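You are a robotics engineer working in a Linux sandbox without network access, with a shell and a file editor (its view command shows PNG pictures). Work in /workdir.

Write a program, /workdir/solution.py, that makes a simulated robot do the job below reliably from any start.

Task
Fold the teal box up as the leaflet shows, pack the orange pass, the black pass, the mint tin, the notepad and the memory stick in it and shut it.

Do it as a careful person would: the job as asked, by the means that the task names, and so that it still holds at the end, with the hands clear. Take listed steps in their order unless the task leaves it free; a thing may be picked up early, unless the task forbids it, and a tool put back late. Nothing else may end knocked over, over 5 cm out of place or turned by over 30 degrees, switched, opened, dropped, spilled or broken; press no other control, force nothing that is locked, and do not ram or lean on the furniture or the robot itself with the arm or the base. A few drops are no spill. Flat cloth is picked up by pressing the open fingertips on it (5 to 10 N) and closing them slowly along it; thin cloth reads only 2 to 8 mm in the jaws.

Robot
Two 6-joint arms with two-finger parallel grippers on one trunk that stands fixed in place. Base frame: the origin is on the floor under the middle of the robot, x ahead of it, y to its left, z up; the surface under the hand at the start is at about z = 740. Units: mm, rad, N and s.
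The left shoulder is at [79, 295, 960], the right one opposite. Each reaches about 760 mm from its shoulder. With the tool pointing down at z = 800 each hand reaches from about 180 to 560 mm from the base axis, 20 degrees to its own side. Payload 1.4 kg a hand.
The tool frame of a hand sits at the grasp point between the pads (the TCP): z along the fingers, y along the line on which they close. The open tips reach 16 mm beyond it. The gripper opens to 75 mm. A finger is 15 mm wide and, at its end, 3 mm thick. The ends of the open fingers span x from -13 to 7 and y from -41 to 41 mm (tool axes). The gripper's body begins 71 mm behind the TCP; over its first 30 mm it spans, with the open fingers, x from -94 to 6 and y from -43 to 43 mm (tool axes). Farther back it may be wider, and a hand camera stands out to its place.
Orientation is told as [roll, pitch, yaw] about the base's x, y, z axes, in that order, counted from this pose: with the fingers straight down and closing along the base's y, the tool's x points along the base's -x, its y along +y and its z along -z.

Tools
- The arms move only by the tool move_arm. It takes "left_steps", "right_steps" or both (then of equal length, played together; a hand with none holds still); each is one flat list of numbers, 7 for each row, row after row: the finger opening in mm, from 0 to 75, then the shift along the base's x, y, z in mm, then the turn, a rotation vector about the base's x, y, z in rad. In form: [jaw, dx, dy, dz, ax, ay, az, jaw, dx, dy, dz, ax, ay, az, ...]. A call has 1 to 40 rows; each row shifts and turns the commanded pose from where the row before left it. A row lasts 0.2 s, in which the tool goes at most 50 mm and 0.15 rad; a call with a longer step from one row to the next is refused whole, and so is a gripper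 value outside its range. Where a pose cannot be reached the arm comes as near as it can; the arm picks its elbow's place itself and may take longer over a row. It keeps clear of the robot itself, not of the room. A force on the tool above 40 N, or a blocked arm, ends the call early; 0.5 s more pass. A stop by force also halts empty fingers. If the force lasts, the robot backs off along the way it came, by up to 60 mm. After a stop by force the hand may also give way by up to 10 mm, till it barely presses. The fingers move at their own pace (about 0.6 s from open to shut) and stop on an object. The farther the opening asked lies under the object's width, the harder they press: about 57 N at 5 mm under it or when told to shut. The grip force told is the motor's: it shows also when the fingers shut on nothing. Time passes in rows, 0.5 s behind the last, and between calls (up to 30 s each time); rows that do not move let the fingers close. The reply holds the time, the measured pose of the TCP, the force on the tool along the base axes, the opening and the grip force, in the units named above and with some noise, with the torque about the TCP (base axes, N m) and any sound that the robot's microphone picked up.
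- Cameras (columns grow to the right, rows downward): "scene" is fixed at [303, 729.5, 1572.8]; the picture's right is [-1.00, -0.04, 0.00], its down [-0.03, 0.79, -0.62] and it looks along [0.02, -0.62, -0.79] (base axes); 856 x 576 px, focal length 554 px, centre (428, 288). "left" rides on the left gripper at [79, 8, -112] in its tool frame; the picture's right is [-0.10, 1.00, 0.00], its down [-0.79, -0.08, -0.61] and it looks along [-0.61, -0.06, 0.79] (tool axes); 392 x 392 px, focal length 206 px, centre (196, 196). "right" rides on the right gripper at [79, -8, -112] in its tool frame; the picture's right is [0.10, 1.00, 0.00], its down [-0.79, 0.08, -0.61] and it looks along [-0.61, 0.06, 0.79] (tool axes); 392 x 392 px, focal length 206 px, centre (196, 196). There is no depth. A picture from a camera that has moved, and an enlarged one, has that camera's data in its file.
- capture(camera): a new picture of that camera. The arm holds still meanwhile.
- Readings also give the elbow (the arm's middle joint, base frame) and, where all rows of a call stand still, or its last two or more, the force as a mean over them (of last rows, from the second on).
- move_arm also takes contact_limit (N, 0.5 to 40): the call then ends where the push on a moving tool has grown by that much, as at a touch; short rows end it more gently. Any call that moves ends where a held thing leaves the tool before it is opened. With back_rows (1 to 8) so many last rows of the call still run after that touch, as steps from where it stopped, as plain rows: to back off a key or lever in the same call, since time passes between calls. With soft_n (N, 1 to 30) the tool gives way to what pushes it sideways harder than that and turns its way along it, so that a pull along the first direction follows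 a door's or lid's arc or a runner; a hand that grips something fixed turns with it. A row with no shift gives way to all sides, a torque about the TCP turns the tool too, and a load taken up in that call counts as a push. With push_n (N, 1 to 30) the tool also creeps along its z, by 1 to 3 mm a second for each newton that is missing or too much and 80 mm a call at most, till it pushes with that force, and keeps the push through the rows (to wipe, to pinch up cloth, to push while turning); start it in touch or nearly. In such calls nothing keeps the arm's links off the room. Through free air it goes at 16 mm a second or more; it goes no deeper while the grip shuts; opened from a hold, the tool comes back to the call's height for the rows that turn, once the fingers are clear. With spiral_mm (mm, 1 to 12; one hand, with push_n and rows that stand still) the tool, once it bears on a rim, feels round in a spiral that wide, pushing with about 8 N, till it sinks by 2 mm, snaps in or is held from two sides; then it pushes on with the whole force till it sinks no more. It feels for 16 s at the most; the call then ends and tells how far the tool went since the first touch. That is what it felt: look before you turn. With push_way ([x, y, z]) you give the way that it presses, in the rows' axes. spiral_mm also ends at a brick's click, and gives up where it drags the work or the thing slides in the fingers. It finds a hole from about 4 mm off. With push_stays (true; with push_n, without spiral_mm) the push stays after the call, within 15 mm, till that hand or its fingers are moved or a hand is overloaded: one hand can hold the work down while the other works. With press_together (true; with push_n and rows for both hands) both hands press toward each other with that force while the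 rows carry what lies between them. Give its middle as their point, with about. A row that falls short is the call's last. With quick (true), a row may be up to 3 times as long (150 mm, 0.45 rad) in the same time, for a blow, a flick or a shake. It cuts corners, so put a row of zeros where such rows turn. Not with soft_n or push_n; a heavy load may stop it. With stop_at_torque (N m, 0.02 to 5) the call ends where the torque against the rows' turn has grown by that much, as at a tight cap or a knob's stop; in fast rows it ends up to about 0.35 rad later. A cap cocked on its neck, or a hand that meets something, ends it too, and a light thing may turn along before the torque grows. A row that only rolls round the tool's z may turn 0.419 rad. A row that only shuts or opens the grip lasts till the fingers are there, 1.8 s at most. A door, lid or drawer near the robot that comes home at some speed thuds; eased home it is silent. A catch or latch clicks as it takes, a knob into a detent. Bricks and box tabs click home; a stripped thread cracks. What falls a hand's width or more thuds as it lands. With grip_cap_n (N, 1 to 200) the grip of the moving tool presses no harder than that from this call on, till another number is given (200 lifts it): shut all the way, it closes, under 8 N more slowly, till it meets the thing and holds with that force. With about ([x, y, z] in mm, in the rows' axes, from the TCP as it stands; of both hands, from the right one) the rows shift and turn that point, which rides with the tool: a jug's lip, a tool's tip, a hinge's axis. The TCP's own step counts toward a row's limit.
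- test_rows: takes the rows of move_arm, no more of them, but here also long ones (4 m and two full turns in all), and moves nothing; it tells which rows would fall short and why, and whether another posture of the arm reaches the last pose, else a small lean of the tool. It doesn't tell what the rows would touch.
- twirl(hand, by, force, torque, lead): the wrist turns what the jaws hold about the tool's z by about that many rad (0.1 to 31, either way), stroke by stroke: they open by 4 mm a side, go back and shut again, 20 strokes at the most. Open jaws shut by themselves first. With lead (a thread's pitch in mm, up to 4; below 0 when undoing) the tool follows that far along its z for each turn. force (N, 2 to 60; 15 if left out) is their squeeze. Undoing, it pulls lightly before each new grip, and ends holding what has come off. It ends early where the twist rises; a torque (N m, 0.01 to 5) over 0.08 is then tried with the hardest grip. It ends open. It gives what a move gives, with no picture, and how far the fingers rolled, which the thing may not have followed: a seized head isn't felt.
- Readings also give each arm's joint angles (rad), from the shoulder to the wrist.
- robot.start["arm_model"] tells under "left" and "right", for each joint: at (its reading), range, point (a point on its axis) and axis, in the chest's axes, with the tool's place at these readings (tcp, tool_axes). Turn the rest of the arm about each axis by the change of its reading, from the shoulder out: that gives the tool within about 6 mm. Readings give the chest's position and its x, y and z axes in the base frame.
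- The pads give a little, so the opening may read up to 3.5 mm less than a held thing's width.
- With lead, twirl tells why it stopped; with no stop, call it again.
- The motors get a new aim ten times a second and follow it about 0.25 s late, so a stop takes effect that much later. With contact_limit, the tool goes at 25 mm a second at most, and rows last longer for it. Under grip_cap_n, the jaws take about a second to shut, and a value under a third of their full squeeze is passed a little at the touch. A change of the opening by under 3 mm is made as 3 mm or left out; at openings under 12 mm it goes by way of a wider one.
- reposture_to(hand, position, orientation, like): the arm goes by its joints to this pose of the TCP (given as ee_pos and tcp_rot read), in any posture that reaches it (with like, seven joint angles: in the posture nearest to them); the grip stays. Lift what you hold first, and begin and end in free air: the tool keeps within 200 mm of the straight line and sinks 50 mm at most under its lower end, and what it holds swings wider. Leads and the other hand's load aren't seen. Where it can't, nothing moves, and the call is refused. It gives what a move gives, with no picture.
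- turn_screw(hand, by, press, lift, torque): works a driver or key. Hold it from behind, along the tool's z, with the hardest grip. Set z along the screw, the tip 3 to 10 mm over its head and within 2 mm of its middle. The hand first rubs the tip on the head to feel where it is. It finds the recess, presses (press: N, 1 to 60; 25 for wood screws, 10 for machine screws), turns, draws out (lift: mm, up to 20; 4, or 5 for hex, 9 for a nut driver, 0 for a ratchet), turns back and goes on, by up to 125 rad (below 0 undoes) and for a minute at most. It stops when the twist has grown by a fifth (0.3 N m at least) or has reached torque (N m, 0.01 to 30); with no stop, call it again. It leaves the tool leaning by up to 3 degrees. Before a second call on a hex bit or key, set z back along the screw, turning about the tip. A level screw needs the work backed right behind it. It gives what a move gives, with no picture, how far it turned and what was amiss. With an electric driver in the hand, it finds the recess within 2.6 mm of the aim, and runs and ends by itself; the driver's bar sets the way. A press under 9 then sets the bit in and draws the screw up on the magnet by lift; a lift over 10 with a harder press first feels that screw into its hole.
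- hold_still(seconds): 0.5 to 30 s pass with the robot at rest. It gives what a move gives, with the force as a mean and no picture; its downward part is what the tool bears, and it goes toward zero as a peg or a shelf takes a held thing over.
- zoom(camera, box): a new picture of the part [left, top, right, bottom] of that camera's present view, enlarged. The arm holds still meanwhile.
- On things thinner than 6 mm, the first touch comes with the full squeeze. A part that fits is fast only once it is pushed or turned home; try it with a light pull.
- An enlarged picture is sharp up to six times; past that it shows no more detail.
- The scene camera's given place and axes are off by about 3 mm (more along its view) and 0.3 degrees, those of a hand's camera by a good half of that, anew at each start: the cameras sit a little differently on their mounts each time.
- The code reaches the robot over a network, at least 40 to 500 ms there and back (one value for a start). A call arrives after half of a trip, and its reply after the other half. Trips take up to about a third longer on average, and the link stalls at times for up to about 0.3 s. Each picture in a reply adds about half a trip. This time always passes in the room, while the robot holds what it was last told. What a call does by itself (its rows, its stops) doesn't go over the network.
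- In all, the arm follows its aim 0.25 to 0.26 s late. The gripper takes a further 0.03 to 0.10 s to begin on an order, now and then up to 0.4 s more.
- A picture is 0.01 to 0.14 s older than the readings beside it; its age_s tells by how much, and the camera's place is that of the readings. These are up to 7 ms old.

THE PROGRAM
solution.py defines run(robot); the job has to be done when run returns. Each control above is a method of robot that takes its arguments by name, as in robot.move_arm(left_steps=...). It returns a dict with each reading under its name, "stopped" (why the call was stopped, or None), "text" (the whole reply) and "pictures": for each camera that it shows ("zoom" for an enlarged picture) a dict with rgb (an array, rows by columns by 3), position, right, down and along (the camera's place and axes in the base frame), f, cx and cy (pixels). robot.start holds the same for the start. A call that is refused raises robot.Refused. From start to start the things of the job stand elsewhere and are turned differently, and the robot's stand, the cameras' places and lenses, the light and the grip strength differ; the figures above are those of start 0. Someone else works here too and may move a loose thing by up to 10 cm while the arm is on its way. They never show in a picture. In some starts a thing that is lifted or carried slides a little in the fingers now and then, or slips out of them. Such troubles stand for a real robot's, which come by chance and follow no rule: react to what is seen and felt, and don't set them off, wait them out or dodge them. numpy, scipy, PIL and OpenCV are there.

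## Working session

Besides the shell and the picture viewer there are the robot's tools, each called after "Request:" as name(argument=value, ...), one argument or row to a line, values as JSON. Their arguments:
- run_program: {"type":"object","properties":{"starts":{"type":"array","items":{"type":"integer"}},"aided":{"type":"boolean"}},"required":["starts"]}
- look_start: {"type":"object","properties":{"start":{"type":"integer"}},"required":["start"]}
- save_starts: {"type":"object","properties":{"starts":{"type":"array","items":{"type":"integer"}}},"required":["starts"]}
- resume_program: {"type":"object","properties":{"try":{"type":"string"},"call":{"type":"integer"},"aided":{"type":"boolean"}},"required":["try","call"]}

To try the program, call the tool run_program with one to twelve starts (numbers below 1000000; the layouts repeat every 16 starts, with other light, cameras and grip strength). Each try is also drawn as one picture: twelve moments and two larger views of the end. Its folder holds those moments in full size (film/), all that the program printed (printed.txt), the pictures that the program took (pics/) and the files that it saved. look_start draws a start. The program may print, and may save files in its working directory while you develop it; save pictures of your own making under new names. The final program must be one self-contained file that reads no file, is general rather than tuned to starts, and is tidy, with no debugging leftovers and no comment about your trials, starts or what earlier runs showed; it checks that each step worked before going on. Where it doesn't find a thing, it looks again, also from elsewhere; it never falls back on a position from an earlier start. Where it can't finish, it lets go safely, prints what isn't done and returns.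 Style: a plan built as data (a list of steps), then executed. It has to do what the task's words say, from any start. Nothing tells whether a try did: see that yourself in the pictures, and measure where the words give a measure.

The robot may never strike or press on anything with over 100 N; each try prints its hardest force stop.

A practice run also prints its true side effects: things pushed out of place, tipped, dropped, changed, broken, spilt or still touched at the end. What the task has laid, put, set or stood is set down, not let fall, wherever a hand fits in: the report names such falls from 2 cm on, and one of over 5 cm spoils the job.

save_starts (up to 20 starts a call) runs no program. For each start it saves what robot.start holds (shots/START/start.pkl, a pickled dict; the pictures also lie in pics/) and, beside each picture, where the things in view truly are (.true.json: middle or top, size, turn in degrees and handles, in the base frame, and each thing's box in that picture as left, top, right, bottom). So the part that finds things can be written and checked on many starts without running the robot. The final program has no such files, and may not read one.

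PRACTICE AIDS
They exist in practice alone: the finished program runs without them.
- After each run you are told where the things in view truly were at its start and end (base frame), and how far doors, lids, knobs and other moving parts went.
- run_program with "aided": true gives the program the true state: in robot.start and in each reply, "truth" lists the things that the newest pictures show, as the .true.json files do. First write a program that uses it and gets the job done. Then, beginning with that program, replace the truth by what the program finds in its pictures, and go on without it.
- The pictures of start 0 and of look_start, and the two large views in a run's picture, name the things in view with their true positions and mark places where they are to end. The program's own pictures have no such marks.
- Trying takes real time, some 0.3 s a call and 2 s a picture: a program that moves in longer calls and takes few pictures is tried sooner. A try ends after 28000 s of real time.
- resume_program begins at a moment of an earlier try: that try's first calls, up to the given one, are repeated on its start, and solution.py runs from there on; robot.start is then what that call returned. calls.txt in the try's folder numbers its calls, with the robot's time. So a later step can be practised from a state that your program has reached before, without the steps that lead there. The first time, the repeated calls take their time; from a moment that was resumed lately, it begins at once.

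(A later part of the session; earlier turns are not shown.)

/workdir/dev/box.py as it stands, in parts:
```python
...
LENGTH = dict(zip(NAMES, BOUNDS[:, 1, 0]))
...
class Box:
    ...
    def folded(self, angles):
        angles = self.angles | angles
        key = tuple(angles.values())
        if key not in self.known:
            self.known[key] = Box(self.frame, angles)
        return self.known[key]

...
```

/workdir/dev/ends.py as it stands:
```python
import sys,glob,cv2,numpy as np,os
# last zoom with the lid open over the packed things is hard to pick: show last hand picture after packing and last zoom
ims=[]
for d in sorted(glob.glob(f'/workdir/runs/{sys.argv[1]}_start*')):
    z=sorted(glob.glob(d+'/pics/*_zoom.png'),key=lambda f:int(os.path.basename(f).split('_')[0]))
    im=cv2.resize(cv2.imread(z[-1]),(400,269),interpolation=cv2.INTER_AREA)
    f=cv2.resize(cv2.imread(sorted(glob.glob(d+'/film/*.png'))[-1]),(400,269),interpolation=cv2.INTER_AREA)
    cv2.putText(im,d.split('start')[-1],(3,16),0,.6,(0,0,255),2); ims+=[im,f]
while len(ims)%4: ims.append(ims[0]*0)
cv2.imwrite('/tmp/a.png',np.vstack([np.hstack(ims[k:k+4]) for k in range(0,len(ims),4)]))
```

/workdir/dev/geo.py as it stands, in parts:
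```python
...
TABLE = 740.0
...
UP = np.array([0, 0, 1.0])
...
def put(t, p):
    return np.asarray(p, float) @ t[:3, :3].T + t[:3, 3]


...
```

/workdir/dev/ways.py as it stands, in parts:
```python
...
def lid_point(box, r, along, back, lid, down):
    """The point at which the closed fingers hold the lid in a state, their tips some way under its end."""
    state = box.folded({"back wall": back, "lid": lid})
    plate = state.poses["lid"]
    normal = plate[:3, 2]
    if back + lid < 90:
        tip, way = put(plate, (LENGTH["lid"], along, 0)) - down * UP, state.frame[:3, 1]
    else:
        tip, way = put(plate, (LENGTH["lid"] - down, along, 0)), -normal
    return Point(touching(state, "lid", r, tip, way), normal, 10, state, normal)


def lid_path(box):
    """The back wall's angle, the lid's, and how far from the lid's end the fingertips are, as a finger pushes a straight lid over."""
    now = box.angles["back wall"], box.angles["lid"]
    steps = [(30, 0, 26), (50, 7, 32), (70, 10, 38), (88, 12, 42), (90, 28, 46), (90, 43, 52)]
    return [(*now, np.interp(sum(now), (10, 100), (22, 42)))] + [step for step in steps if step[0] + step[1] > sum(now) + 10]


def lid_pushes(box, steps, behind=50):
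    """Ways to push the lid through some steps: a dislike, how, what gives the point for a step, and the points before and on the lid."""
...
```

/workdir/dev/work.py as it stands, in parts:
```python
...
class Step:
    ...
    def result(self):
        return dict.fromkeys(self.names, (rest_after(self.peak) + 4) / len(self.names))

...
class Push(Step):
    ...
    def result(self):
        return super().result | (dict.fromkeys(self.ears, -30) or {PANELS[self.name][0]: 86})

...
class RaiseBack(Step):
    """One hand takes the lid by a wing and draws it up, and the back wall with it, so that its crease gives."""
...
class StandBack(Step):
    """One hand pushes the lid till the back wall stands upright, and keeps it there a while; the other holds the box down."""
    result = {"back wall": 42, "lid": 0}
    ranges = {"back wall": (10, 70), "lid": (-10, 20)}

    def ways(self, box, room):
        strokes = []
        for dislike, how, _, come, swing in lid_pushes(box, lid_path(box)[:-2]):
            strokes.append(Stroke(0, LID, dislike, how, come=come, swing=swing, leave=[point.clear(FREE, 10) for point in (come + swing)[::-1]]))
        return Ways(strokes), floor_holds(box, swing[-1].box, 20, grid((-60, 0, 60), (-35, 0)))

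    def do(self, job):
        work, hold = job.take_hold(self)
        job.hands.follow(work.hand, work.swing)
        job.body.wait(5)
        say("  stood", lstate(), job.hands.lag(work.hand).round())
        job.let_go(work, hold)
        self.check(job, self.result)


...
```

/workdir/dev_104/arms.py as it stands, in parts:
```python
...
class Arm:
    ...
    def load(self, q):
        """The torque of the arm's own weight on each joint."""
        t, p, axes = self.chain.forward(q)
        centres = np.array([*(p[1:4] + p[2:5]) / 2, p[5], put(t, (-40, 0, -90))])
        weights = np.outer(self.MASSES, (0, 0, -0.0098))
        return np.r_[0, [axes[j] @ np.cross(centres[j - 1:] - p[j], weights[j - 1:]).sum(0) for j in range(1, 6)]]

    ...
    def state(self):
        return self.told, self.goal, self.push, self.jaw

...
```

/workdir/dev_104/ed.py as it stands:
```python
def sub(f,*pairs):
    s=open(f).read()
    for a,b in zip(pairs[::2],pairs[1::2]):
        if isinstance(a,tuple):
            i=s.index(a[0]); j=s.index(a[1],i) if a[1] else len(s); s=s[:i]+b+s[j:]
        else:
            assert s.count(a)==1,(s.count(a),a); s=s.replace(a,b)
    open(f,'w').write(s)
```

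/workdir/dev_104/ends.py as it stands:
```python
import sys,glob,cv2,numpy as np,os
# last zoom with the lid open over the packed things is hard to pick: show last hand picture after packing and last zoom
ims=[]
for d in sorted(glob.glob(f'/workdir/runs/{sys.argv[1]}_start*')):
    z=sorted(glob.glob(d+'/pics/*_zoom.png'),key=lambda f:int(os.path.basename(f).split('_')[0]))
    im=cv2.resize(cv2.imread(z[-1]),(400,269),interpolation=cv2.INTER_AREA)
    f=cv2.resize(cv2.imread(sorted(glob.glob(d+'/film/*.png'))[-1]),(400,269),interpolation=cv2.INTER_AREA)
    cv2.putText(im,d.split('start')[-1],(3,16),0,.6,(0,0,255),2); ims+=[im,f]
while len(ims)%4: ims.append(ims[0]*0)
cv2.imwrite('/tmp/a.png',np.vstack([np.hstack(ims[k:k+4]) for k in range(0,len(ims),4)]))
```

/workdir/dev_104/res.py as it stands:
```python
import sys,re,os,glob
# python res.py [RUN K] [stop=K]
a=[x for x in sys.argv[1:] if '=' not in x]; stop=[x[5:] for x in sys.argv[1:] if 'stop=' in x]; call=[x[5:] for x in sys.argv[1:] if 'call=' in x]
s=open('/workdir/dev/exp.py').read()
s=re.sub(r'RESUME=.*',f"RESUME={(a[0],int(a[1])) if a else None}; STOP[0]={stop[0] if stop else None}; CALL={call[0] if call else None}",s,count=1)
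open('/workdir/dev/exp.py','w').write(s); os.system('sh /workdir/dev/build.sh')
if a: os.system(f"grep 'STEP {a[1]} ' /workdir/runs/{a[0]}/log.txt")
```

```bash
cd /workdir/dev; cat > fin.py <<'E'
import sys,glob,pickle
for d in sorted(glob.glob(f'/workdir/runs/{sys.argv[1]}*'),key=lambda d:int(d.split('start')[1])):
    try: log=pickle.load(open(d+'/calls.pkl','rb'))
    except Exception as e: print(d,e); continue
    last={}
    for n,name,kw,r in log:
        for t in r.get('truth') or []: last[t['name']]=(n,t)
    N=log[-1][0]
    g=lambda s:(f"{last['teal box '+s][1]['now']:.1f}@{last['teal box '+s][0]-N}")
    print(d.split('start')[1],'lid',g('lid'),'z',last['teal box lid'][1]['centre'][2],'B',g('back wall'),'flap',g('lid flap'),'z',last['teal box lid flap'][1]['centre'][2],'T',g('wall top'))
E
python fin.py 101; python fin.py 105; python fin.py 091
```

```text
80 lid 93.1@-1 z 793.0 B 12.7@-32 flap 86.7@0 z 769.0 T 90.0@0
81 lid 93.9@-1 z 792.0 B 87.8@-2 flap 85.9@0 z 767.0 T 90.2@0
82 lid 92.8@-1 z 794.0 B 87.7@-1 flap 87.0@0 z 771.0 T 90.2@0
83 lid 94.0@-1 z 791.0 B 13.7@-31 flap 85.8@0 z 766.0 T 89.8@0
84 lid 92.9@-1 z 793.0 B 12.4@-29 flap 87.0@-1 z 769.0 T 88.6@0
85 lid 94.1@-1 z 791.0 B 88.0@-1 flap 85.8@0 z 766.0 T 90.9@0
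86 lid 93.8@-1 z 792.0 B 88.1@-7 flap 86.0@-1 z 766.0 T 89.9@0
88 lid 93.8@-1 z 792.0 B 88.1@-1 flap 86.1@0 z 767.0 T 90.2@0
90 lid 93.5@-1 z 792.0 B 87.9@-1 flap 86.3@0 z 768.0 T 90.6@0
92 lid 94.2@-1 z 791.0 B 88.0@-7 flap 85.7@0 z 766.0 T 90.2@0
94 lid 93.0@-1 z 793.0 B 87.8@-7 flap 86.8@0 z 770.0 T 90.2@0
95 lid 93.9@-1 z 791.0 B 12.6@-30 flap 86.0@0 z 766.0 T 90.3@0
300 lid 92.5@-1 z 793.0 B 88.1@-2 flap 87.3@0 z 770.0 T 93.2@0
301 lid 37.3@0 z 818.0 B 12.1@-15 flap 64.5@0 z 904.0 T 91.8@0
302 lid 91.3@-1 z 796.0 B 87.7@-2 flap 88.3@0 z 775.0 T 90.3@0
303 lid 93.1@-1 z 792.0 B 88.9@-7 flap 86.8@0 z 768.0 T 90.2@0
304 lid 92.6@-1 z 794.0 B 38.7@-27 flap 87.1@0 z 771.0 T 91.0@0
305 lid 92.5@-1 z 794.0 B 89.3@-7 flap 87.4@0 z 771.0 T 90.1@0
306 lid 93.2@-1 z 792.0 B 88.2@-6 flap 86.7@0 z 768.0 T 90.0@0
307 lid 93.4@-1 z 792.0 B 88.2@-1 flap 86.5@0 z 767.0 T 90.5@0
308 lid 93.0@-1 z 793.0 B 87.9@-2 flap 86.9@0 z 770.0 T 89.8@0
309 lid 91.5@-1 z 795.0 B 38.6@-27 flap 88.2@0 z 774.0 T 89.1@0
310 lid 93.5@-1 z 792.0 B 88.1@-2 flap 86.3@-1 z 767.0 T 90.4@0
311 lid 93.0@-1 z 793.0 B 87.9@-2 flap 86.9@-1 z 770.0 T 90.2@-1
61 lid 93.6@-1 z 792.0 B 87.9@-2 flap 86.3@-1 z 768.0 T 89.9@-1
67 lid 91.4@0 z 796.0 B 87.7@-1 flap 88.3@0 z 775.0 T 91.4@0
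69 lid 92.8@-1 z 793.0 B 87.9@-1 flap 87.0@0 z 770.0 T 88.8@0
71 lid 94.4@-1 z 791.0 B 87.8@-1 flap 85.4@0 z 766.0 T 90.2@0
72 lid 94.3@-1 z 791.0 B 87.9@-1 flap 85.6@0 z 766.0 T 90.3@0
73 lid 93.5@-1 z 792.0 B 88.1@-2 flap 86.3@-1 z 767.0 T 90.6@-1
75 lid 93.5@-1 z 792.0 B 87.9@-7 flap 86.4@-1 z 768.0 T 90.1@0
77 lid 93.8@-1 z 792.0 B 12.9@-29 flap 86.0@0 z 767.0 T 89.8@0
79 lid 94.1@-1 z 791.0 B 88.0@-2 flap 85.8@0 z 766.0 T 89.4@0
103 lid 93.2@-1 z 793.0 B 88.1@-2 flap 86.7@0 z 768.0 T 92.3@0
109 lid 51.2@0 z 864.0 B 42.8@0 flap -4.5@0 z 972.0 T 90.6@0
116 lid 94.1@-1 z 791.0 B 87.9@-2 flap 85.7@-1 z 766.0 T 90.1@-1
```

```bash
cd /workdir/dev; python3 ends.py 105
```

```text
(no output)
```

```bash
cd /workdir/dev; cat > fin2.py <<'E'
import sys,glob,pickle
for a in sys.argv[1:]:
    d=glob.glob(f'/workdir/runs/{a}')[0]
    log=pickle.load(open(d+'/calls.pkl','rb'))
    out=[]
    for n,name,kw,r in log[-14:]:
        T={t['name']:t for t in r.get('truth') or []}
        if 'teal box lid' in T: out.append(f"{n}{name[0]} t{r['clock']-log[-1][3]['clock']:.0f}:{T['teal box lid']['now']:.1f}")
    print(a,*out)
E
python fin2.py 105_start302 105_start309 105_start300 105_start305 105_start307 101_start82 101_start83 091_start67; for s in 302 309 307; do sed -n '/STEP 37/,$p' ../runs/105_start$s/log.txt | cut -c1-170; done
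```

```text
[827] STEP 37 Shut lid t 1732 cpu 75
[827]  settle [0.73] l(-90, 32, -18, 0) r(90, 0, 45) 
[832]  see lrs 284/459 346,-11,-21 e2,-2,0 l1,2,1 r-1,-4,1
[835]   swing [352.0, -5.0] t0 pz[385.0, 80.0, 794.0] Lid55 Lw91 Rw93 Fl80 T90 [-2.  1.  1.]
[838]  see lrs 176/293 345,-9,-22 e2,5,-1 l0,2,1 r-1,-4,-3 Lid55~0(55)
[840]   tuck [352.0, -6.0] t0 B90 Lid63 Lw91 Rw93 Fl80 T90 [-3. -1.  0.] [-0. -1.  1.]
[841]   tuck [354.0, -1.0] t0 pz[384.0, 86.0, 795.0] Lid68 Lw91 Rw93 Fl106 T90 [-4. -2.  5.] [-2. -3. -2.]
[842]   tuck [354.0, 0.0] t0 pz[384.0, 86.0, 795.0] Lid72 Lw91 Rw93 Fl104 T90 [-4. -3.  4.] [-0. -3. -0.]
[843]   tuck [354.0, 0.0] t0 pz[384.0, 87.0, 795.0] Lid76 Lw91 Rw93 Fl102 T90 [-4. -3.  4.] [ 0. -4. -0.]
[844]   tuck [354.0, 0.0] t0 pz[384.0, 86.0, 795.0] Lid81 Lw91 Rw93 Fl98 T90 [-4. -3.  5.] [ 1. -3.  2.]
[847]   91 [354.0, 0.0] t0 pz[383.0, 86.0, 795.0] Lid92 Lw91 Rw93 Fl88 T90 [-5. -4.  7.]
[852]  see lrs 284/432 347,-4,-19 e1,2,0 l1,2,0 r-1,-2,0 B181~1 B93~1 Lid89~1(91)
[854]  see lrsl 383/538 347,-4,-19 e1,1,0 l1,2,0 r-2,-2,0 l0,0,1 B182~3(179) B91~1(88) Lid90~3(91)
[856] END cpu 77 clock 1806.5
[750] STEP 37 Shut lid t 1456 cpu 74
[750]  settle [1.0] l(-90, 32, 0, 0) r(90, 0, 0) 
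[755]  see lrs 428/675 401,-72,-1 e2,-1,0 l0,3,1 r0,-3,1
[758]   swing [395.0, -72.0] t0 pz[396.0, 19.0, 794.0] Lid56 Lw91 Rw92 Fl76 T89 [ 2.  2. -6.]
[761]  see lrs 130/153 400,-71,-1 e1,5,0 l0,2,1 r0,-2,-3 Lid57~0(56)
[764]   tuck [395.0, -72.0] t0 pz[396.0, 19.0, 794.0] Lid66 Lw91 Rw92 Fl76 T89 [2. 1. 2.] [ 1. -0.  2.]
[765]   tuck [395.0, -66.0] t0 pz[396.0, 28.0, 794.0] Lid74 Lw91 Rw92 Fl100 T89 [ 2. -0.  3.] [ 1. -3.  0.]
[766]   tuck [395.0, -64.0] t0 pz[396.0, 30.0, 794.0] Lid79 Lw91 Rw92 Fl97 T89 [ 1. -2.  4.] [ 1. -3.  1.]
[767]   tuck [395.0, -63.0] t0 pz[396.0, 31.0, 794.0] Lid83 Lw91 Rw92 Fl94 T89 [ 2. -3.  5.] [ 1. -3.  1.]
[768]   tuck [395.0, -63.0] t0 pz[396.0, 30.0, 794.0] Lid86 Lw91 Rw92 Fl92 T89 [ 2. -2.  4.] [ 2. -2.  3.]
[771]   91 [395.0, -63.0] t0 pz[396.0, 28.0, 794.0] Lid92 Lw91 Rw92 Fl88 T89 [ 2. -0.  1.]
[776]  see lrs 412/569 401,-64,-1 e1,0,0 l-1,4,1 r1,-3,0 B189~2 B94~1 Lid95~3(92)
[778] END cpu 76 clock 1522.1
[679] STEP 37 Shut lid t 1472 cpu 63
[679]  settle [1.0] l(-90, 32, 0, 0) r(90, 0, 0) 
[684]  see lrs 325/552 363,-65,-1 e1,1,0 l1,1,2 r0,-1,1
[687]   swing [368.0, -65.0] t0 pz[369.0, 26.0, 795.0] Lid58 Lw91 Rw90 Fl79 T90 [3. 5. 2.]
[690]  see lrs 143/170 363,-65,-1 e2,1,0 l0,3,-1 r0,-4,-3 Lid60~0(58)
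[692]   tuck [368.0, -65.0] t0 pz[369.0, 26.0, 795.0] Lid63 Lw91 Rw90 Fl79 T90 [3. 3. 4.] [-1. -4. -0.]
[693]   tuck [368.0, -65.0] t0 pz[369.0, 27.0, 795.0] Lid66 Lw91 Rw90 Fl116 T90 [3. 2. 5.] [ 1. -5. -1.]
[694]   tuck [368.0, -65.0] t0 pz[369.0, 28.0, 794.0] Lid72 Lw91 Rw90 Fl114 T90 [3. 1. 3.] [ 2. -5.  0.]
[695]   tuck [368.0, -65.0] t0 pz[369.0, 28.0, 794.0] Lid76 Lw91 Rw90 Fl113 T90 [3. 1. 3.] [ 2. -6. -0.]
[696]   tuck [368.0, -65.0] t0 pz[369.0, 29.0, 794.0] Lid81 Lw91 Rw90 Fl108 T90 [3. 0. 2.] [ 2. -3.  2.]
[699]   91 [368.0, -65.0] t0 B88 Lid94 Lw91 Rw90 Fl86 T90 [5. 2. 8.]
[704]  see lrs 364/488 363,-66,-1 e2,1,0 l-1,6,1 r1,-4,1 B181~25 B90~0 Lid91~25(93)
[706]  see lrsr 435/579 362,-66,-1 e1,0,0 l-1,6,1 r1,-4,1 r1,0,1 B180~2(182) B90~0(88) Lid90~2(93)
[708]  see lrsrr 475/627 362,-66,-1 e1,0,0 l-1,6,1 r1,-3,1 r1,0,1 r0,-1,2 B180~2(182) B90~0(88) Lid90~2(93)
[710] END cpu 66 clock 1550.8Traceback (most recent call last):
  File "/workdir/dev/fin2.py", line 8, in <module>
    if 'teal box lid' in T: out.append(f"{n}{name[0]} t{r['clock']-log[-1][3]['clock']:.0f}:{T['teal box lid']['now']:.1f}")
                                                        ~^^^^^^^^^
KeyError: 'clock'
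```

View /tmp/a.png

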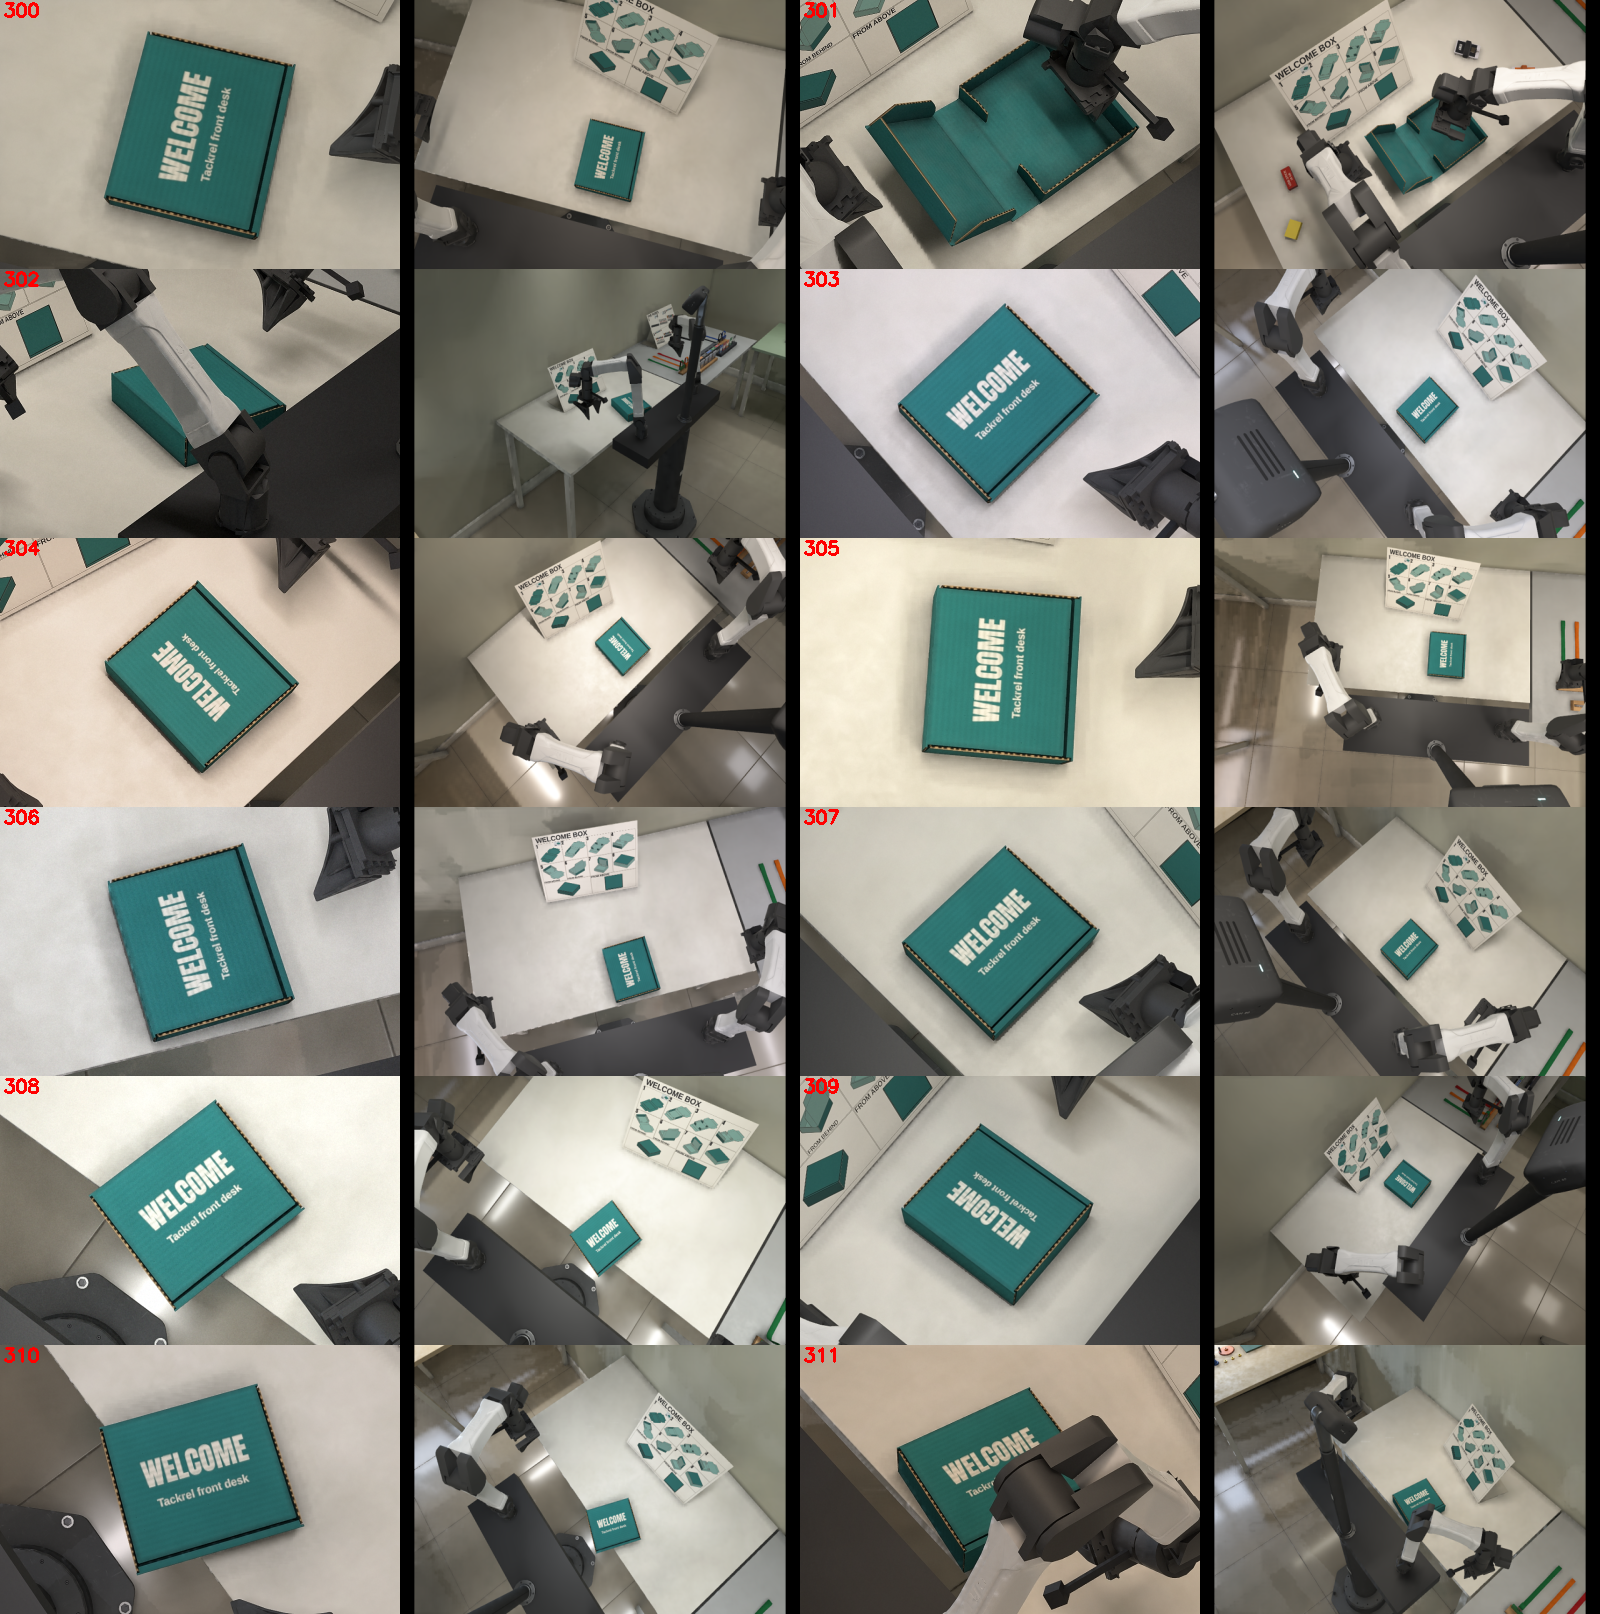

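```bash
cd /workdir/dev; cp -r /workdir/dev /workdir/dev_105; python - <<'E'
from ed import sub
sub('work.py','''    ranges = {"back wall": (10, 70), "lid": (-10, 20)}

    def ways(self, box, room):
        strokes = []
        for dislike, how, _, come, swing in lid_pushes(box, lid_path(box)[:-2]):
''','''    ranges = {"back wall": (10, 70), "lid": (-10, 20)}
    names = ("back wall", "lid")

    def ways(self, box, room):
        # The fingertips have to get under the lid's end, so they aim low.
        strokes, box = [], box.folded({self.name: min(box.angles[self.name], RaiseBack.result[self.name])})
        for dislike, how, _, come, swing in lid_pushes(box, lid_path(box)[:-2]):
''')
sub('ways.py','''        tip, way = put(plate, (LENGTH["lid"], along, 0)) - down * UP, state.frame[:3, 1]
''','''        end = put(plate, (LENGTH["lid"], along, 0))
        tip, way = end - min(down, end[2] - TABLE - 12) * UP, state.frame[:3, 1]
''','np.interp(sum(now), (10, 100), (22, 42))','np.interp(sum(now), (10, 100), (26, 42))')
E
python res.py 105_start301 26
```

```text
[628] STEP 26 StandBack back wall t 1167 cpu 69
```

Request:
resume_program(
  try="105_start301",
  call=628,
  aided=true,
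)

```text
start 301: the program ran to its end; ended at 1495 s after 170 calls; force stops 1, the hardest at 46 N; side effects: none; picture: runs/106_start301/film.png
truly, at the start (base frame, mm): teal box middle [382.0, -137.0, 741.0], turned 31.0 degrees; orange pass middle [371.0, -456.0, 748.0], turned -34.0 degrees; teal box inside top [381.0, -136.0, 743.0], turned 31.0 degrees; black pass middle [572.0, -341.0, 748.0], turned 129.0 degrees; mint tin middle [492.0, 338.0, 749.0], turned -11.0 degrees; notepad middle [458.0, 226.0, 749.0], turned -91.0 degrees; memory stick middle [537.0, 448.0, 749.0], turned -5.0 degrees; teal box left side middle [268.0, -205.0, 741.0], turned to 0.0 degrees (shut 90.0, open 0.0); teal box left back ear middle [208.0, -104.0, 741.0], turned to 0.0 degrees (shut 90.0, open 0.0); teal box back wall middle [322.0, -35.0, 741.0], turned to -0.0 degrees (shut 90.0, open 0.0); teal box left front ear middle [328.0, -306.0, 741.0], turned to -0.0 degrees (shut 90.0, open 0.0); teal box front wall middle [443.0, -239.0, 741.0], turned to -0.0 degrees (shut 90.0, open 0.0); teal box wall top middle [458.0, -264.0, 741.0], turned to -0.0 degrees (shut 90.0, open 0.0); teal box left lid wing middle [157.0, 2.0, 741.0], turned to 0.0 degrees (shut 90.0, open 0.0); teal box lid middle [264.0, 62.0, 741.0], turned to -0.0 degrees (shut 90.0, open 0.0); teal box right side middle [497.0, -69.0, 741.0], turned to 0.0 degrees (shut 90.0, open 0.0)
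truly, at the end (base frame, mm): green lanyard head middle [300.0, -789.0, 795.0], turned -90.0 degrees; teal box wall top middle [370.0, -163.0, 794.0], turned to 91.8 degrees (shut 90.0, open 0.0); teal box front wall middle [370.0, -166.0, 768.0], turned to 89.5 degrees (shut 90.0, open 0.0); teal box inner wall middle [370.0, -159.0, 768.0], turned to 87.4 degrees (shut 90.0, open 0.0); teal box lid flap middle [370.0, -155.0, 771.0], turned to 87.4 degrees (shut 90.0, open 0.0)
truly, parts that move: teal box left side turns from 90 (shut) to 0 (open) degrees: 0 at the start, 0 to 159.8 on the way, 90.5 at the end; teal box left back ear turns from 90 (shut) to 0 (open) degrees: 0 at the start, -74.7 to 153.3 on the way, 90.8 at the end; teal box back wall turns from 90 (shut) to 0 (open) degrees: -0 at the start, -0.1 to 87.4 on the way, 87.4 at the end; teal box left front ear turns from 90 (shut) to 0 (open) degrees: -0 at the start, -73 to 141.5 on the way, 89.6 at the end; teal box front wall turns from 90 (shut) to 0 (open) degrees: -0 at the start, -0.1 to 90.6 on the way, 89.5 at the end; teal box wall top turns from 90 (shut) to 0 (open) degrees: -0 at the start, -0 to 98.4 on the way, 91.8 at the end; teal box left lid wing turns from 90 (shut) to 0 (open) degrees: 0 at the start, 0 to 151.3 on the way, 90 at the end; teal box lid turns from 90 (shut) to 0 (open) degrees: -0 at the start, -1.7 to 92.6 on the way, 92.4 at the end
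```

```bash
cd /workdir/dev; cut -c1-170 ../runs/106_start301/log.txt | grep -v "spot\|settle"; sed -n '/STEP 31/,/STEP 32/p' ../runs/105_start311/log.txt | cut -c1-170;  sed -n '/STEP 29/,/STEP 30/p' ../runs/105_start304/log.txt | cut -c1-170; sed -n '/STEP 28/,/STEP 29/p' ../runs/105_start310/log.txt | cut -c1-170
```

```text
[628] STEP 26 StandBack back wall t 1167 cpu 1
[633]  see lrs 349/509 371,-64,2 e1,6,0 l2,-9,5 r-1,5,0 Fl71~1(79)!
[639]   stood [369.0, -77.0] t0 pz[366.0, 20.0, 794.0] Lid9 Lw90 Rw91 Fl79 T92 [-1. -2.  2.]
[645]  see lrs 390/538 371,-71,1 e1,-1,0 l0,1,2 r0,-2,1 B35~1(35) Lid0~1
[648]  see lrsl 445/653 371,-72,1 e1,-2,0 l0,1,2 r0,-3,1 l-1,1,2 B35~1(35) Lid0~1(-0)
[651]  see lrslr 501/747 371,-72,1 e1,-2,0 l0,1,2 r0,-3,1 l0,1,2 r-1,1,1 B34~1(35) Lid1~1(-0)
[651] STEP 27 Pack orange pass t 1227 cpu 4
[653]  carry orange pass right 21 lean 0.0 [317. -94.   1.]
[657]   grip 20.5 [ 3.  0. -1.]
[658] LEFT 11 31
[663]  see rs 314/369 371,-71,1 e1,-1,0 r0,-1,1
[665] TROUBLE the orange pass slipped out
[673]  see rs 315/390 371,-71,1 e1,-1,0 r0,-2,2
[677]  carry orange pass right 21 lean 0.0 [317. -93.   1.]
[682]   grip 20.5 [ 1. -1. -1.]
[685]  see rs 301/357 371,-71,1 e1,-1,0 r0,-1,1
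[690] STEP 28 Pack black pass t 1288 cpu 5
[692]  carry black pass right 21 lean 24.0 [ 427.  -90. -179.]
[696]   grip 20.3 [-1.  1. -1.]
[699]  see rs 265/327 371,-71,1 e1,-1,0 r1,0,1
[704] STEP 29 Pack mint tin t 1314 cpu 6
[706]  carry mint tin left 61 lean 0.0 [ 332.  -16. -179.]
[711]   grip 60.6 [2. 1. 3.]
[714]  see ls 195/287 370,-72,1 e0,-2,0 l-1,1,4
[719] STEP 30 Pack notepad t 1348 cpu 7
[721]  carry notepad left 51 lean 12.0 [ 408.  -15. -179.]
[725]   grip 50.6 [ 2. -0.  4.]
[729]  see ls 226/276 371,-71,1 e1,-1,0 l1,2,3
[734] STEP 31 Pack memory stick t 1380 cpu 8
[736]  carry memory stick left 30 lean 12.0 [371. -81.  91.]
[740]   grip 29.6 [1. 1. 5.]
[744]  see ls 189/263 371,-71,1 e1,-1,0 l0,2,3
[749] STEP 32 Pack orange pass t 1413 cpu 9
[751]  see ls 199/259 371,-71,1 e1,-1,0 l0,1,3
[754] STEP 33 Pack black pass t 1422 cpu 10
[756]  see rs 293/352 372,-71,1 e2,-1,0 r-3,0,1
[758] STEP 34 Pack mint tin t 1424 cpu 10
[760]  see rs 258/303 371,-71,1 e1,-1,0 r0,-1,0
[762] STEP 35 Pack notepad t 1426 cpu 10
[764]  see rs 221/257 371,-71,1 e1,-1,0 r-1,0,2
[766] STEP 36 Pack memory stick t 1428 cpu 11
[768]  see rs 233/273 371,-71,1 e1,-1,0 r1,0,1
[770] STEP 37 Shut lid t 1430 cpu 11
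[775]  see lrs 433/551 371,-70,1 e1,-1,0 l0,0,3 r0,-3,1
[778]   swing [369.0, -77.0] t0 pz[366.0, 14.0, 794.0] Lid56 Lw90 Rw91 Fl79 T92 [-1.  2. -1.]
[781]  see lrs 150/172 371,-70,1 e1,5,0 l0,1,2 r0,-3,-4 Lid57~0(56)
[783]   tuck [369.0, -77.0] t0 pz[366.0, 14.0, 794.0] Lid63 Lw90 Rw91 Fl79 T92 [-1.  1. -1.] [-1. -1. -1.]
[785]   tuck [369.0, -77.0] t0 pz[366.0, 15.0, 794.0] Lid68 Lw90 Rw91 Fl111 T92 [-1.  1.  1.] [ 2. -2. -2.]
[786]   tuck [369.0, -77.0] t0 pz[366.0, 17.0, 794.0] Lid75 Lw90 Rw91 Fl109 T92 [-1. -0.  3.] [ 1. -1. -1.]
[787]   tuck [368.0, -77.0] t0 pz[366.0, 17.0, 794.0] Lid80 Lw90 Rw91 Fl107 T92 [-1. -1.  3.] [ 2. -1. -1.]
[788]   tuck [368.0, -75.0] t0 pz[366.0, 19.0, 794.0] Lid85 Lw90 Rw91 Fl97 T92 [-1. -2.  4.] [1. 0. 1.]
[791]   91 [368.0, -74.0] t0 pz[366.0, 17.0, 795.0] Lid93 Lw90 Rw91 Fl88 T92 [-0.  2.  3.]
[796]  see lrs 420/561 371,-68,1 e1,0,0 l-1,3,1 r1,-3,0 B180~0 B94~1 Lid86~1(92)
[798] END cpu 12 clock 1495.2
[705] STEP 31 Pack memory stick t 1398 cpu 66
[707]   spot mem l 0.9 394,596,-134 e2,0 z749
[707]  carry memory stick left 30 lean 12.0 [355. -72.  80.]
[709]   spot mem l 0.87 393,594,-136 e1,-2 z749
[711]   grip 29.7 [ 2. -0.  4.]
[712] LEFT 10 40
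[718]  see ls 168/213 357,-62,-10 e1,0,0 l1,1,2 Rb101~3(94)
[720] TROUBLE the memory stick slipped out
[728]  see ls 153/223 357,-62,-10 e1,0,0 l1,0,3 Rb101~3(94)
[730]   spot mem l 0.9 400,597,-140 e2,-1 z749
[732]   spot mem l 0.91 400,596,-138 e3,-2 z749
[732]  carry memory stick left 30 lean 12.0 [355. -72.  80.]
[735]   spot mem l 0.9 400,598,-138 e3,0 z749
[737]   grip 29.7 [2. 1. 4.]
[741]  see ls 161/208 357,-62,-10 e1,0,0 l1,1,2 Rb101~3(94)
[746]   spot min l 0.95 332,0,-10 e1,-1 z752
[746]   spot not l 0.96 405,-11,-9 e1,-2 z752
[746]   spot bla l 0.68 407,-91,172 e0,0 z751
[746]   spot ora l 0.9 299,-68,-11 e2,0 z751
[746]   spot mem l 0.91 353,-73,-99 e0,-3 z752
[746] STEP 32 Pack orange pass t 1476 cpu 68
[567] STEP 29 Pack mint tin t 1364 cpu 58
[569]   spot min l 0.91 300,361,176 e1,0 z749
[569]  carry mint tin left 61 lean 0.0 [352.  18. 180.]
[572]   spot min l 0.82 300,357,-172 e1,-4 z749
[574]   grip 63.8 [ 5.  2. -1.]
[577]  see ls 205/295 382,-39,-1 e-1,-1,0 l-1,0,3
[582]   spot ora l 0.86 333,-60,180 e1,1 z751
[582]   spot min l 0.95 348,24,-13 e0,0 z752
[584]   spot min l 0.87 349,23,169 e1,-1 z752
[584]  carry mint tin left 61 lean 0.0 [346.  18. 179.]
[586]   spot min l 0.95 348,23,-12 e0,-1 z752
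[588]   grip 60.9 [ 3. -1.  1.]
[591]  see ls 216/301 382,-38,-1 e-1,-1,0 l-1,0,4
[596]   spot ora l 0.86 331,-62,-179 e-2,-1 z751
[596]   spot bla l 0.86 334,-43,10 e-106,18 z751
[596]   spot min l 0.95 344,20,180 e-1,-1 z752
[596] STEP 30 Pack notepad t 1430 cpu 60
[722] STEP 28 Pack black pass t 1571 cpu 68
[724]   spot bla r 0.92 581,-204,-94 e2,2 z748
[724]  carry black pass right 21 lean 24.0 [ 395. -327. -108.]
[726]   spot bla r 0.93 579,-205,-94 e0,1 z748
[728]   grip 20.6 [ 1. -2. -3.]
[734]   spot bla r 0.86 400,-324,-107 e1,1 z748
[736]   spot bla r 0.94 399,-324,-108 e1,1 z748
[736]  carry black pass right 21 lean 12.0 [445. -57. 159.]
[738]   spot bla r 0.93 399,-323,-108 e1,2 z748
[740]   grip 20.4 [ 1. -0. -3.]
[743]  see rs 159/209 404,-18,-21 e2,0,0 r1,-1,1
[748]   spot bla r 0.85 447,-59,161 e3,0 z751
[748] STEP 29 Pack mint tin t 1633 cpu 69
```

```bash
cd /workdir/dev; sed -n '/STEP 30/,/STEP 37/p' ../runs/105_start304/log.txt | cut -c1-170 | grep "bla\|STEP"; grep -H "spot" ../runs/105_*/log.txt ../runs/106*/log.txt ../runs/101_*/log.txt | awk '{split($7,a,/[e,]/); if ((a[2]>15||a[2]<-15||a[3]>15||a[3]<-15) && $5>0.68) print}' | cut -c9-150; cat things.py
```

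```text
[596] STEP 30 Pack notepad t 1430 cpu 60
[611]   spot bla l 0.89 442,-54,179 e3,7 z751
[611] STEP 31 Pack memory stick t 1470 cpu 61
[626] STEP 32 Pack orange pass t 1512 cpu 62
[631] STEP 33 Pack black pass t 1524 cpu 62
[635]   spot bla r 0.7 442,-54,179 e3,7 z751
[637]   spot bla r 0.93 442,-54,179 e3,7 z751
[637] STEP 34 Pack mint tin t 1531 cpu 63
[642] STEP 35 Pack notepad t 1544 cpu 63
[646] STEP 36 Pack memory stick t 1547 cpu 63
[651] STEP 37 Shut lid t 1560 cpu 64
105_start300/log.txt:[610]   spot bla l 0.82 311,-69,17 e-108,13 z751
105_start302/log.txt:[61]   spot bla l 0.69 327,485,109 e-374,739 z748
105_start302/log.txt:[81]   spot bla l 0.69 326,485,110 e-376,739 z748
105_start304/log.txt:[596]   spot bla l 0.86 334,-43,10 e-106,18 z751
105_start311/log.txt:[690]   spot bla l 0.82 291,-51,90 e-115,39 z751
101_start80/log.txt:[637]   spot bla l 0.84 307,-72,4 e-107,15 z751
101_start82/log.txt:[650]   spot bla l 0.82 289,-61,91 e-115,29 z751
101_start84/log.txt:[711]   spot bla l 0.82 337,5,81 e-107,54 z751
101_start92/log.txt:[621]   spot bla l 0.82 304,-72,30 e-115,15 z751


# ---------------------------------------------------------------- finding the loose things and the leaflet

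# Each thing's hue (None for black), and the blocks of it that have this colour: lowest and highest corner.
_PASS = [((-26, -42, 11), (26, 35, 12)), ((-33.5, -10.5, 3), (33.5, 10.5, 16))]
LOOKS = {"orange pass": ((11, 36), _PASS), "black pass": (None, _PASS), "mint tin": ((100, 165), [((-30, -23, 12), (30, 23, 19))]),
         "notepad": ((42, 75), [((-25.5, -19, 0), (25.5, 19, 18))]), "memory stick": ((-20, 10), [((-35, -15, 0), (35, 15, 18))])}


def coloured(view, name):
    """The outlines of the patches in a picture that have a thing's colour."""
    hue, saturation, value = cv2.split(cv2.cvtColor(cv2.GaussianBlur(view.rgb, (0, 0), 0.7), cv2.COLOR_RGB2HSV))
    if LOOKS[name][0]:
        low, high = LOOKS[name][0]
        masks = [((hue - low) % 360 < high - low) & (saturation > (0.27 if name == "mint tin" else 0.42)) & (value > 22)]
    else:
        around = np.minimum(cv2.morphologyEx(value, cv2.MORPH_CLOSE, np.ones((81, 81))), 205)
        masks = [(value < share * around) & (view.tint < 0.2 * value + 6) for share in (0.3, 0.42, 0.56)]
    outlines = lambda mask: cv2.findContours(mask.astype(np.uint8), cv2.RETR_EXTERNAL, cv2.CHAIN_APPROX_NONE)[0]
    for mask in masks:
        for outline in outlines(mask & (view.hidden < 0.5)):
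            size = np.sqrt(cv2.contourArea(outline))
            if size > 5:
                brush = cv2.getStructuringElement(cv2.MORPH_ELLIPSE, (7, 7)) if size > 40 else np.ones((3, 3))
                yield from outlines(cv2.morphologyEx(cv2.fillPoly(np.zeros(mask.shape, np.uint8), [outline], 1), cv2.MORPH_OPEN, brush))


def on_level(view, px, z):
    ray = view.pose[:3, :3] @ np.r_[(px - view.centre) / view.f, 1]
    return view.pose[:3, 3] + ray * (z - view.pose[2, 3]) / min(ray[2], -0.01)


def ground(box, point):
    """The height on which a thing lies at a place."""
    return TABLE + CARD * (box.distances(vec(*point[:2], TABLE + 1))[0] < 1)


def candidates(view, name, box):
    """For each patch of a thing's colour, how well the thing's shape fits it (0 to 1) and its frame there."""
    parts = np.array([grid(*zip(*block)) for block in LOOKS[name][1]], float)
    raised = box.corners()[..., 2].max(1) > TABLE + 25
    shown = np.pad((view.hidden < 0.5) & (silhouette(box, view, view.pose, some=raised) == 0), 30)
    for outline in coloured(view, name):
        middle = on_level(view, outline.mean((0, 1)), TABLE + 13)
        area = cv2.contourArea(outline) * (put(inv(view.pose), middle)[2] / view.f) ** 2
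        if not (len(outline) > 20 and 0.25 < area / np.prod(SIZES[name][:2]) < 2.5 and 165 < middle[0] < 900 and -660 < middle[1] < 760):
            continue
        corner, z = outline.min((0, 1)) - 30, ground(box, middle)
        patch = cv2.fillPoly(np.zeros(np.ptp(outline, axis=(0, 1))[::-1] + 60, np.uint8), [outline - corner], 1)
        counted = shown[corner[1] + 30:, corner[0] + 30:][:len(patch), :patch.shape[1]] | patch

        def overlap(place):
            frame, shape = pose((*place[:2], z), rot((0, 0, np.radians(place[2])))), np.zeros_like(patch)
            for px in view.project(put(frame, parts)) - corner:
                cv2.fillConvexPoly(shape, cv2.convexHull((16 * px).astype(np.int32)), 1, shift=4)
            both, either, either_shown = map(np.count_nonzero, (shape & patch, shape | patch, (shape | patch) & counted))
            return both / (0.3 * either + 0.7 * either_shown), frame, place

        fits = [overlap(vec(*middle[:2], yaw)) for yaw in range(0, 360, 20)]
        for step, count in ((6, 12), (4, 8), (3, 6), (3, 4), (2, 4), (2, 4), (2, 3), (1, 3), (1, 2), (1, 2), (1, 2), (0.5, 2), (0.5, 1)):
            fits = [max([f] + [overlap(f[2] + step * way) for way in np.r_[np.eye(3), -np.eye(3)]], key=score_of) for f in fits]
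            fits = sorted(fits, key=score_of)[-count:]
        yield fits[0][:2]


def find_leaflet(views, box):
    """The leaflet's frame: that of the leaning plane on which its teal drawings lie alike in several pictures."""
    drawings = [view.teal * (1 - view.hidden) * (1 - cv2.dilate(silhouette(box, view, view.pose), np.ones((9, 9)))) for view in views]
    spots = np.array(grid([0], range(-520, 521, 8), range(15, 260, 8)), float)
    best = (0, None)
    for x, yaw in grid(np.arange(box.frame[0, 3] + 100, 900, 6), np.radians(range(-24, 25, 3))):
        frame = flat_pose(x, 0, yaw) @ pose(r=rot((0, np.radians(27), 0)))
        votes = sum(sample(teal, view.project(put(frame, spots))) for teal, view in zip(drawings, views)) > 1.5
        best = max(best, (votes.sum(), frame, votes), key=score_of)
    return best[1] @ pose((0, np.percentile(spots[best[2], 1], (1, 99)).mean(), 0)) if best[0] > 60 else None
```

```bash
cd /workdir/dev; cat load.py; sed -n 68,77p harness.py; grep -n "class View" -A32 geo.py arms.py eyes.py | head -60; grep -n "def prepare" -A22 eyes.py
```

```text
import sys,pickle,types,glob,json,time
import numpy as np
PARTS=open('/workdir/dev/build.sh').read().split('cat ')[1].split(' >')[0].split()
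m=types.ModuleType('solmod'); sys.modules['solmod']=m
exec(compile(''.join(open('/workdir/dev/'+p).read() for p in PARTS),'/workdir/solution.py','exec'),m.__dict__)
m.say=lambda *a: print(*a)
globals().update({k:v for k,v in m.__dict__.items() if not k.startswith('__')})
from tools import sheet
np.set_printoptions(precision=1,suppress=True,linewidth=200)
def views(run):
    V=[v for f in sorted(glob.glob(glob.glob(f'/workdir/runs/{run}')[0]+'/views*.pkl')) for v in pickle.load(open(f,'rb'))]
    return V
def rgb(v): return cv2.imdecode(v['picture']['rgb'],1)
def mkview(v):
    w=View(v['picture']|{'rgb':rgb(v)}); w.pose=v['pose']; prepare(w,v['arms'],Box(v['frame'],v['angles']))
    if v['camera']=='scene': w.pivot,w.spread=w.pose[:3,3].copy(),np.repeat((.5,.0008),3)
    else: w.pivot,w.spread=v['tips'][v['camera']],np.repeat((1.8,.007),3)
    return w
def keep(hands,camera,view):
    picture=dict(SPY.last); picture['rgb']=cv2.imencode('.jpg',np.asarray(picture['rgb'])[...,:3],[cv2.IMWRITE_JPEG_QUALITY,95,cv2.IMWRITE_JPEG_SAMPLING_FACTOR,cv2.IMWRITE_JPEG_SAMPLING_FACTOR_444])[1]
    VIEWS.append(dict(n=SPY.n,camera=camera,picture=picture,pose=view.pose,truth=SPY.truth,frame=hands.room.box.frame,angles=hands.room.box.angles,things=dict(hands.room.things),
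                      arms=[balls(a,a.now(),a.width)[0] for a in hands.arm.values()],tips={h:put(a.now(),TIP) for h,a in hands.arm.items()}))
def xyyaw(f): return np.r_[f[:2,3],np.degrees(yaw_of(f))]
WORLD=[np.eye(4)]
def world(box): WORLD[0]=box.frame@inv(true_box(SPY.truth,box)[0].frame) if SPY.truth else np.eye(4)
def tangle(name):
    T={t['name']:t for t in SPY.truth or []}
    return T.get('teal box '+name,{}).get('now')
geo.py:146:class View:
geo.py-147-    """A picture with the pose and the lens of its camera."""
geo.py-148-
geo.py-149-    def __init__(self, picture):
geo.py-150-        rgb = np.asarray(picture["rgb"])[..., :3].astype(np.float32)
geo.py-151-        some = rgb[::4, ::4].reshape(-1, 3) + 1
geo.py-152-        white = np.average(some, 0, some.min(1) ** 3 * (some.min(1) > 0.6 * some.max(1)) * (some.max(1) < 250) + 1e-3)
geo.py-153-        self.rgb = rgb * (180 / white).astype(np.float32)
geo.py-154-        u, _, vt = np.linalg.svd(np.c_[picture["right"], picture["down"], picture["along"]])
geo.py-155-        self.pose = pose(picture["position"], u @ vt)
geo.py-156-        self.f = picture["f"]
geo.py-157-        self.centre = vec(picture["cx"], picture["cy"]) - 0.5
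geo.py-158-        r, g, b = cv2.split(self.rgb)
geo.py-159-        self.tint = (g + b) / 2 - r
geo.py-160-        r, g, b = cv2.split(cv2.GaussianBlur(self.rgb, (0, 0), 0.8))
geo.py-161-        self.teal = ((np.minimum(g, b) - r > 0.25 * g + 3) & (b > 0.8 * g) & (b < 1.35 * g)).astype(np.float32)
geo.py-162-        self.red, self.warmth = r, r / (g + b + 12)
geo.py-163-        self.hidden = np.zeros(r.shape, np.float32)
geo.py-164-
geo.py-165-    def project(self, points, camera=None):
geo.py-166-        p = put(inv(self.pose if camera is None else camera), points)
geo.py-167-        return self.centre + self.f * p[..., :2] / np.maximum(p[..., 2:], 1.0)
geo.py-168-
geo.py-169-    def inside(self, px, margin=1):
geo.py-170-        h, w = self.tint.shape
geo.py-171-        return (px > margin).all(-1) & (px[..., 0] < w - 1 - margin) & (px[..., 1] < h - 1 - margin)
geo.py-172-
geo.py-173-
geo.py-174-def sample(image, px):
geo.py-175-    px = np.clip(px, -10, 3000).astype(np.float32)
geo.py-176-    shape = px.shape[:-1]
geo.py-177-    if not px.size:
geo.py-178-        return np.zeros(shape + image.shape[2:])
116:def prepare(view, arms, box):
117-    """Marks in a picture where the arms may be, and what speaks for and against the box."""
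118-    for centres in arms:
119-        local = put(inv(view.pose), centres)
120-        for part in PARTS:
121-            part = [k for k in part if local[k, 2] > 20]
122-            if part:
123-                cloud = local[part, None] + (RADII[part] + 4 + local[part, 2] / 80)[:, None, None] * SPIKES
124-                cv2.fillConvexPoly(view.hidden, cv2.convexHull(view.project(cloud.reshape(-1, 3), np.eye(4)).astype(np.int32)), 1)
125-    kernel = cv2.getStructuringElement(cv2.MORPH_ELLIPSE, (11, 11))
126-    solid = cv2.morphologyEx(view.teal, cv2.MORPH_CLOSE, kernel)
127-    view.ridge = cv2.morphologyEx(view.warmth, cv2.MORPH_TOPHAT, kernel) * solid
128-    for slot in put(box.frame, SLOTS) if box.angles["front wall"] < 75 else ():
129-        if in_sight(box, slot, 0, view.pose[:3, 3]).any() and put(inv(view.pose), slot)[:, 2].min() > 20:
130-            cv2.fillConvexPoly(view.ridge, cv2.convexHull(view.project(slot).astype(np.int32)), 0)
131-    view.near_ridge = cv2.GaussianBlur(cv2.dilate(np.clip(view.ridge / 0.12 - 0.4, 0, 1), np.ones((5, 5))), (0, 0), 2)
132-    view.vote = (solid - (1 - solid) * (1 - view.hidden) * np.clip(view.red / 50 - 0.4, 0, 1))[::2, ::2].copy()
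133-
134-
135-SLOTS = [grid((side * 35, side * 82), (-91, -79), [CARD]) for side in (-1, 1)]
136-SPIKES = unit(np.array([p for p in grid(*[(-1, 0, 1)] * 3) if any(p)], float))
137-_F = len(FINGER_BALLS)
138-PARTS = [range(_F), range(_F, FINGERS), range(FINGERS, FINGERS + 12), range(FINGERS + 12, FINGERS + 16), range(FINGERS + 16, FINGERS + 20),
```

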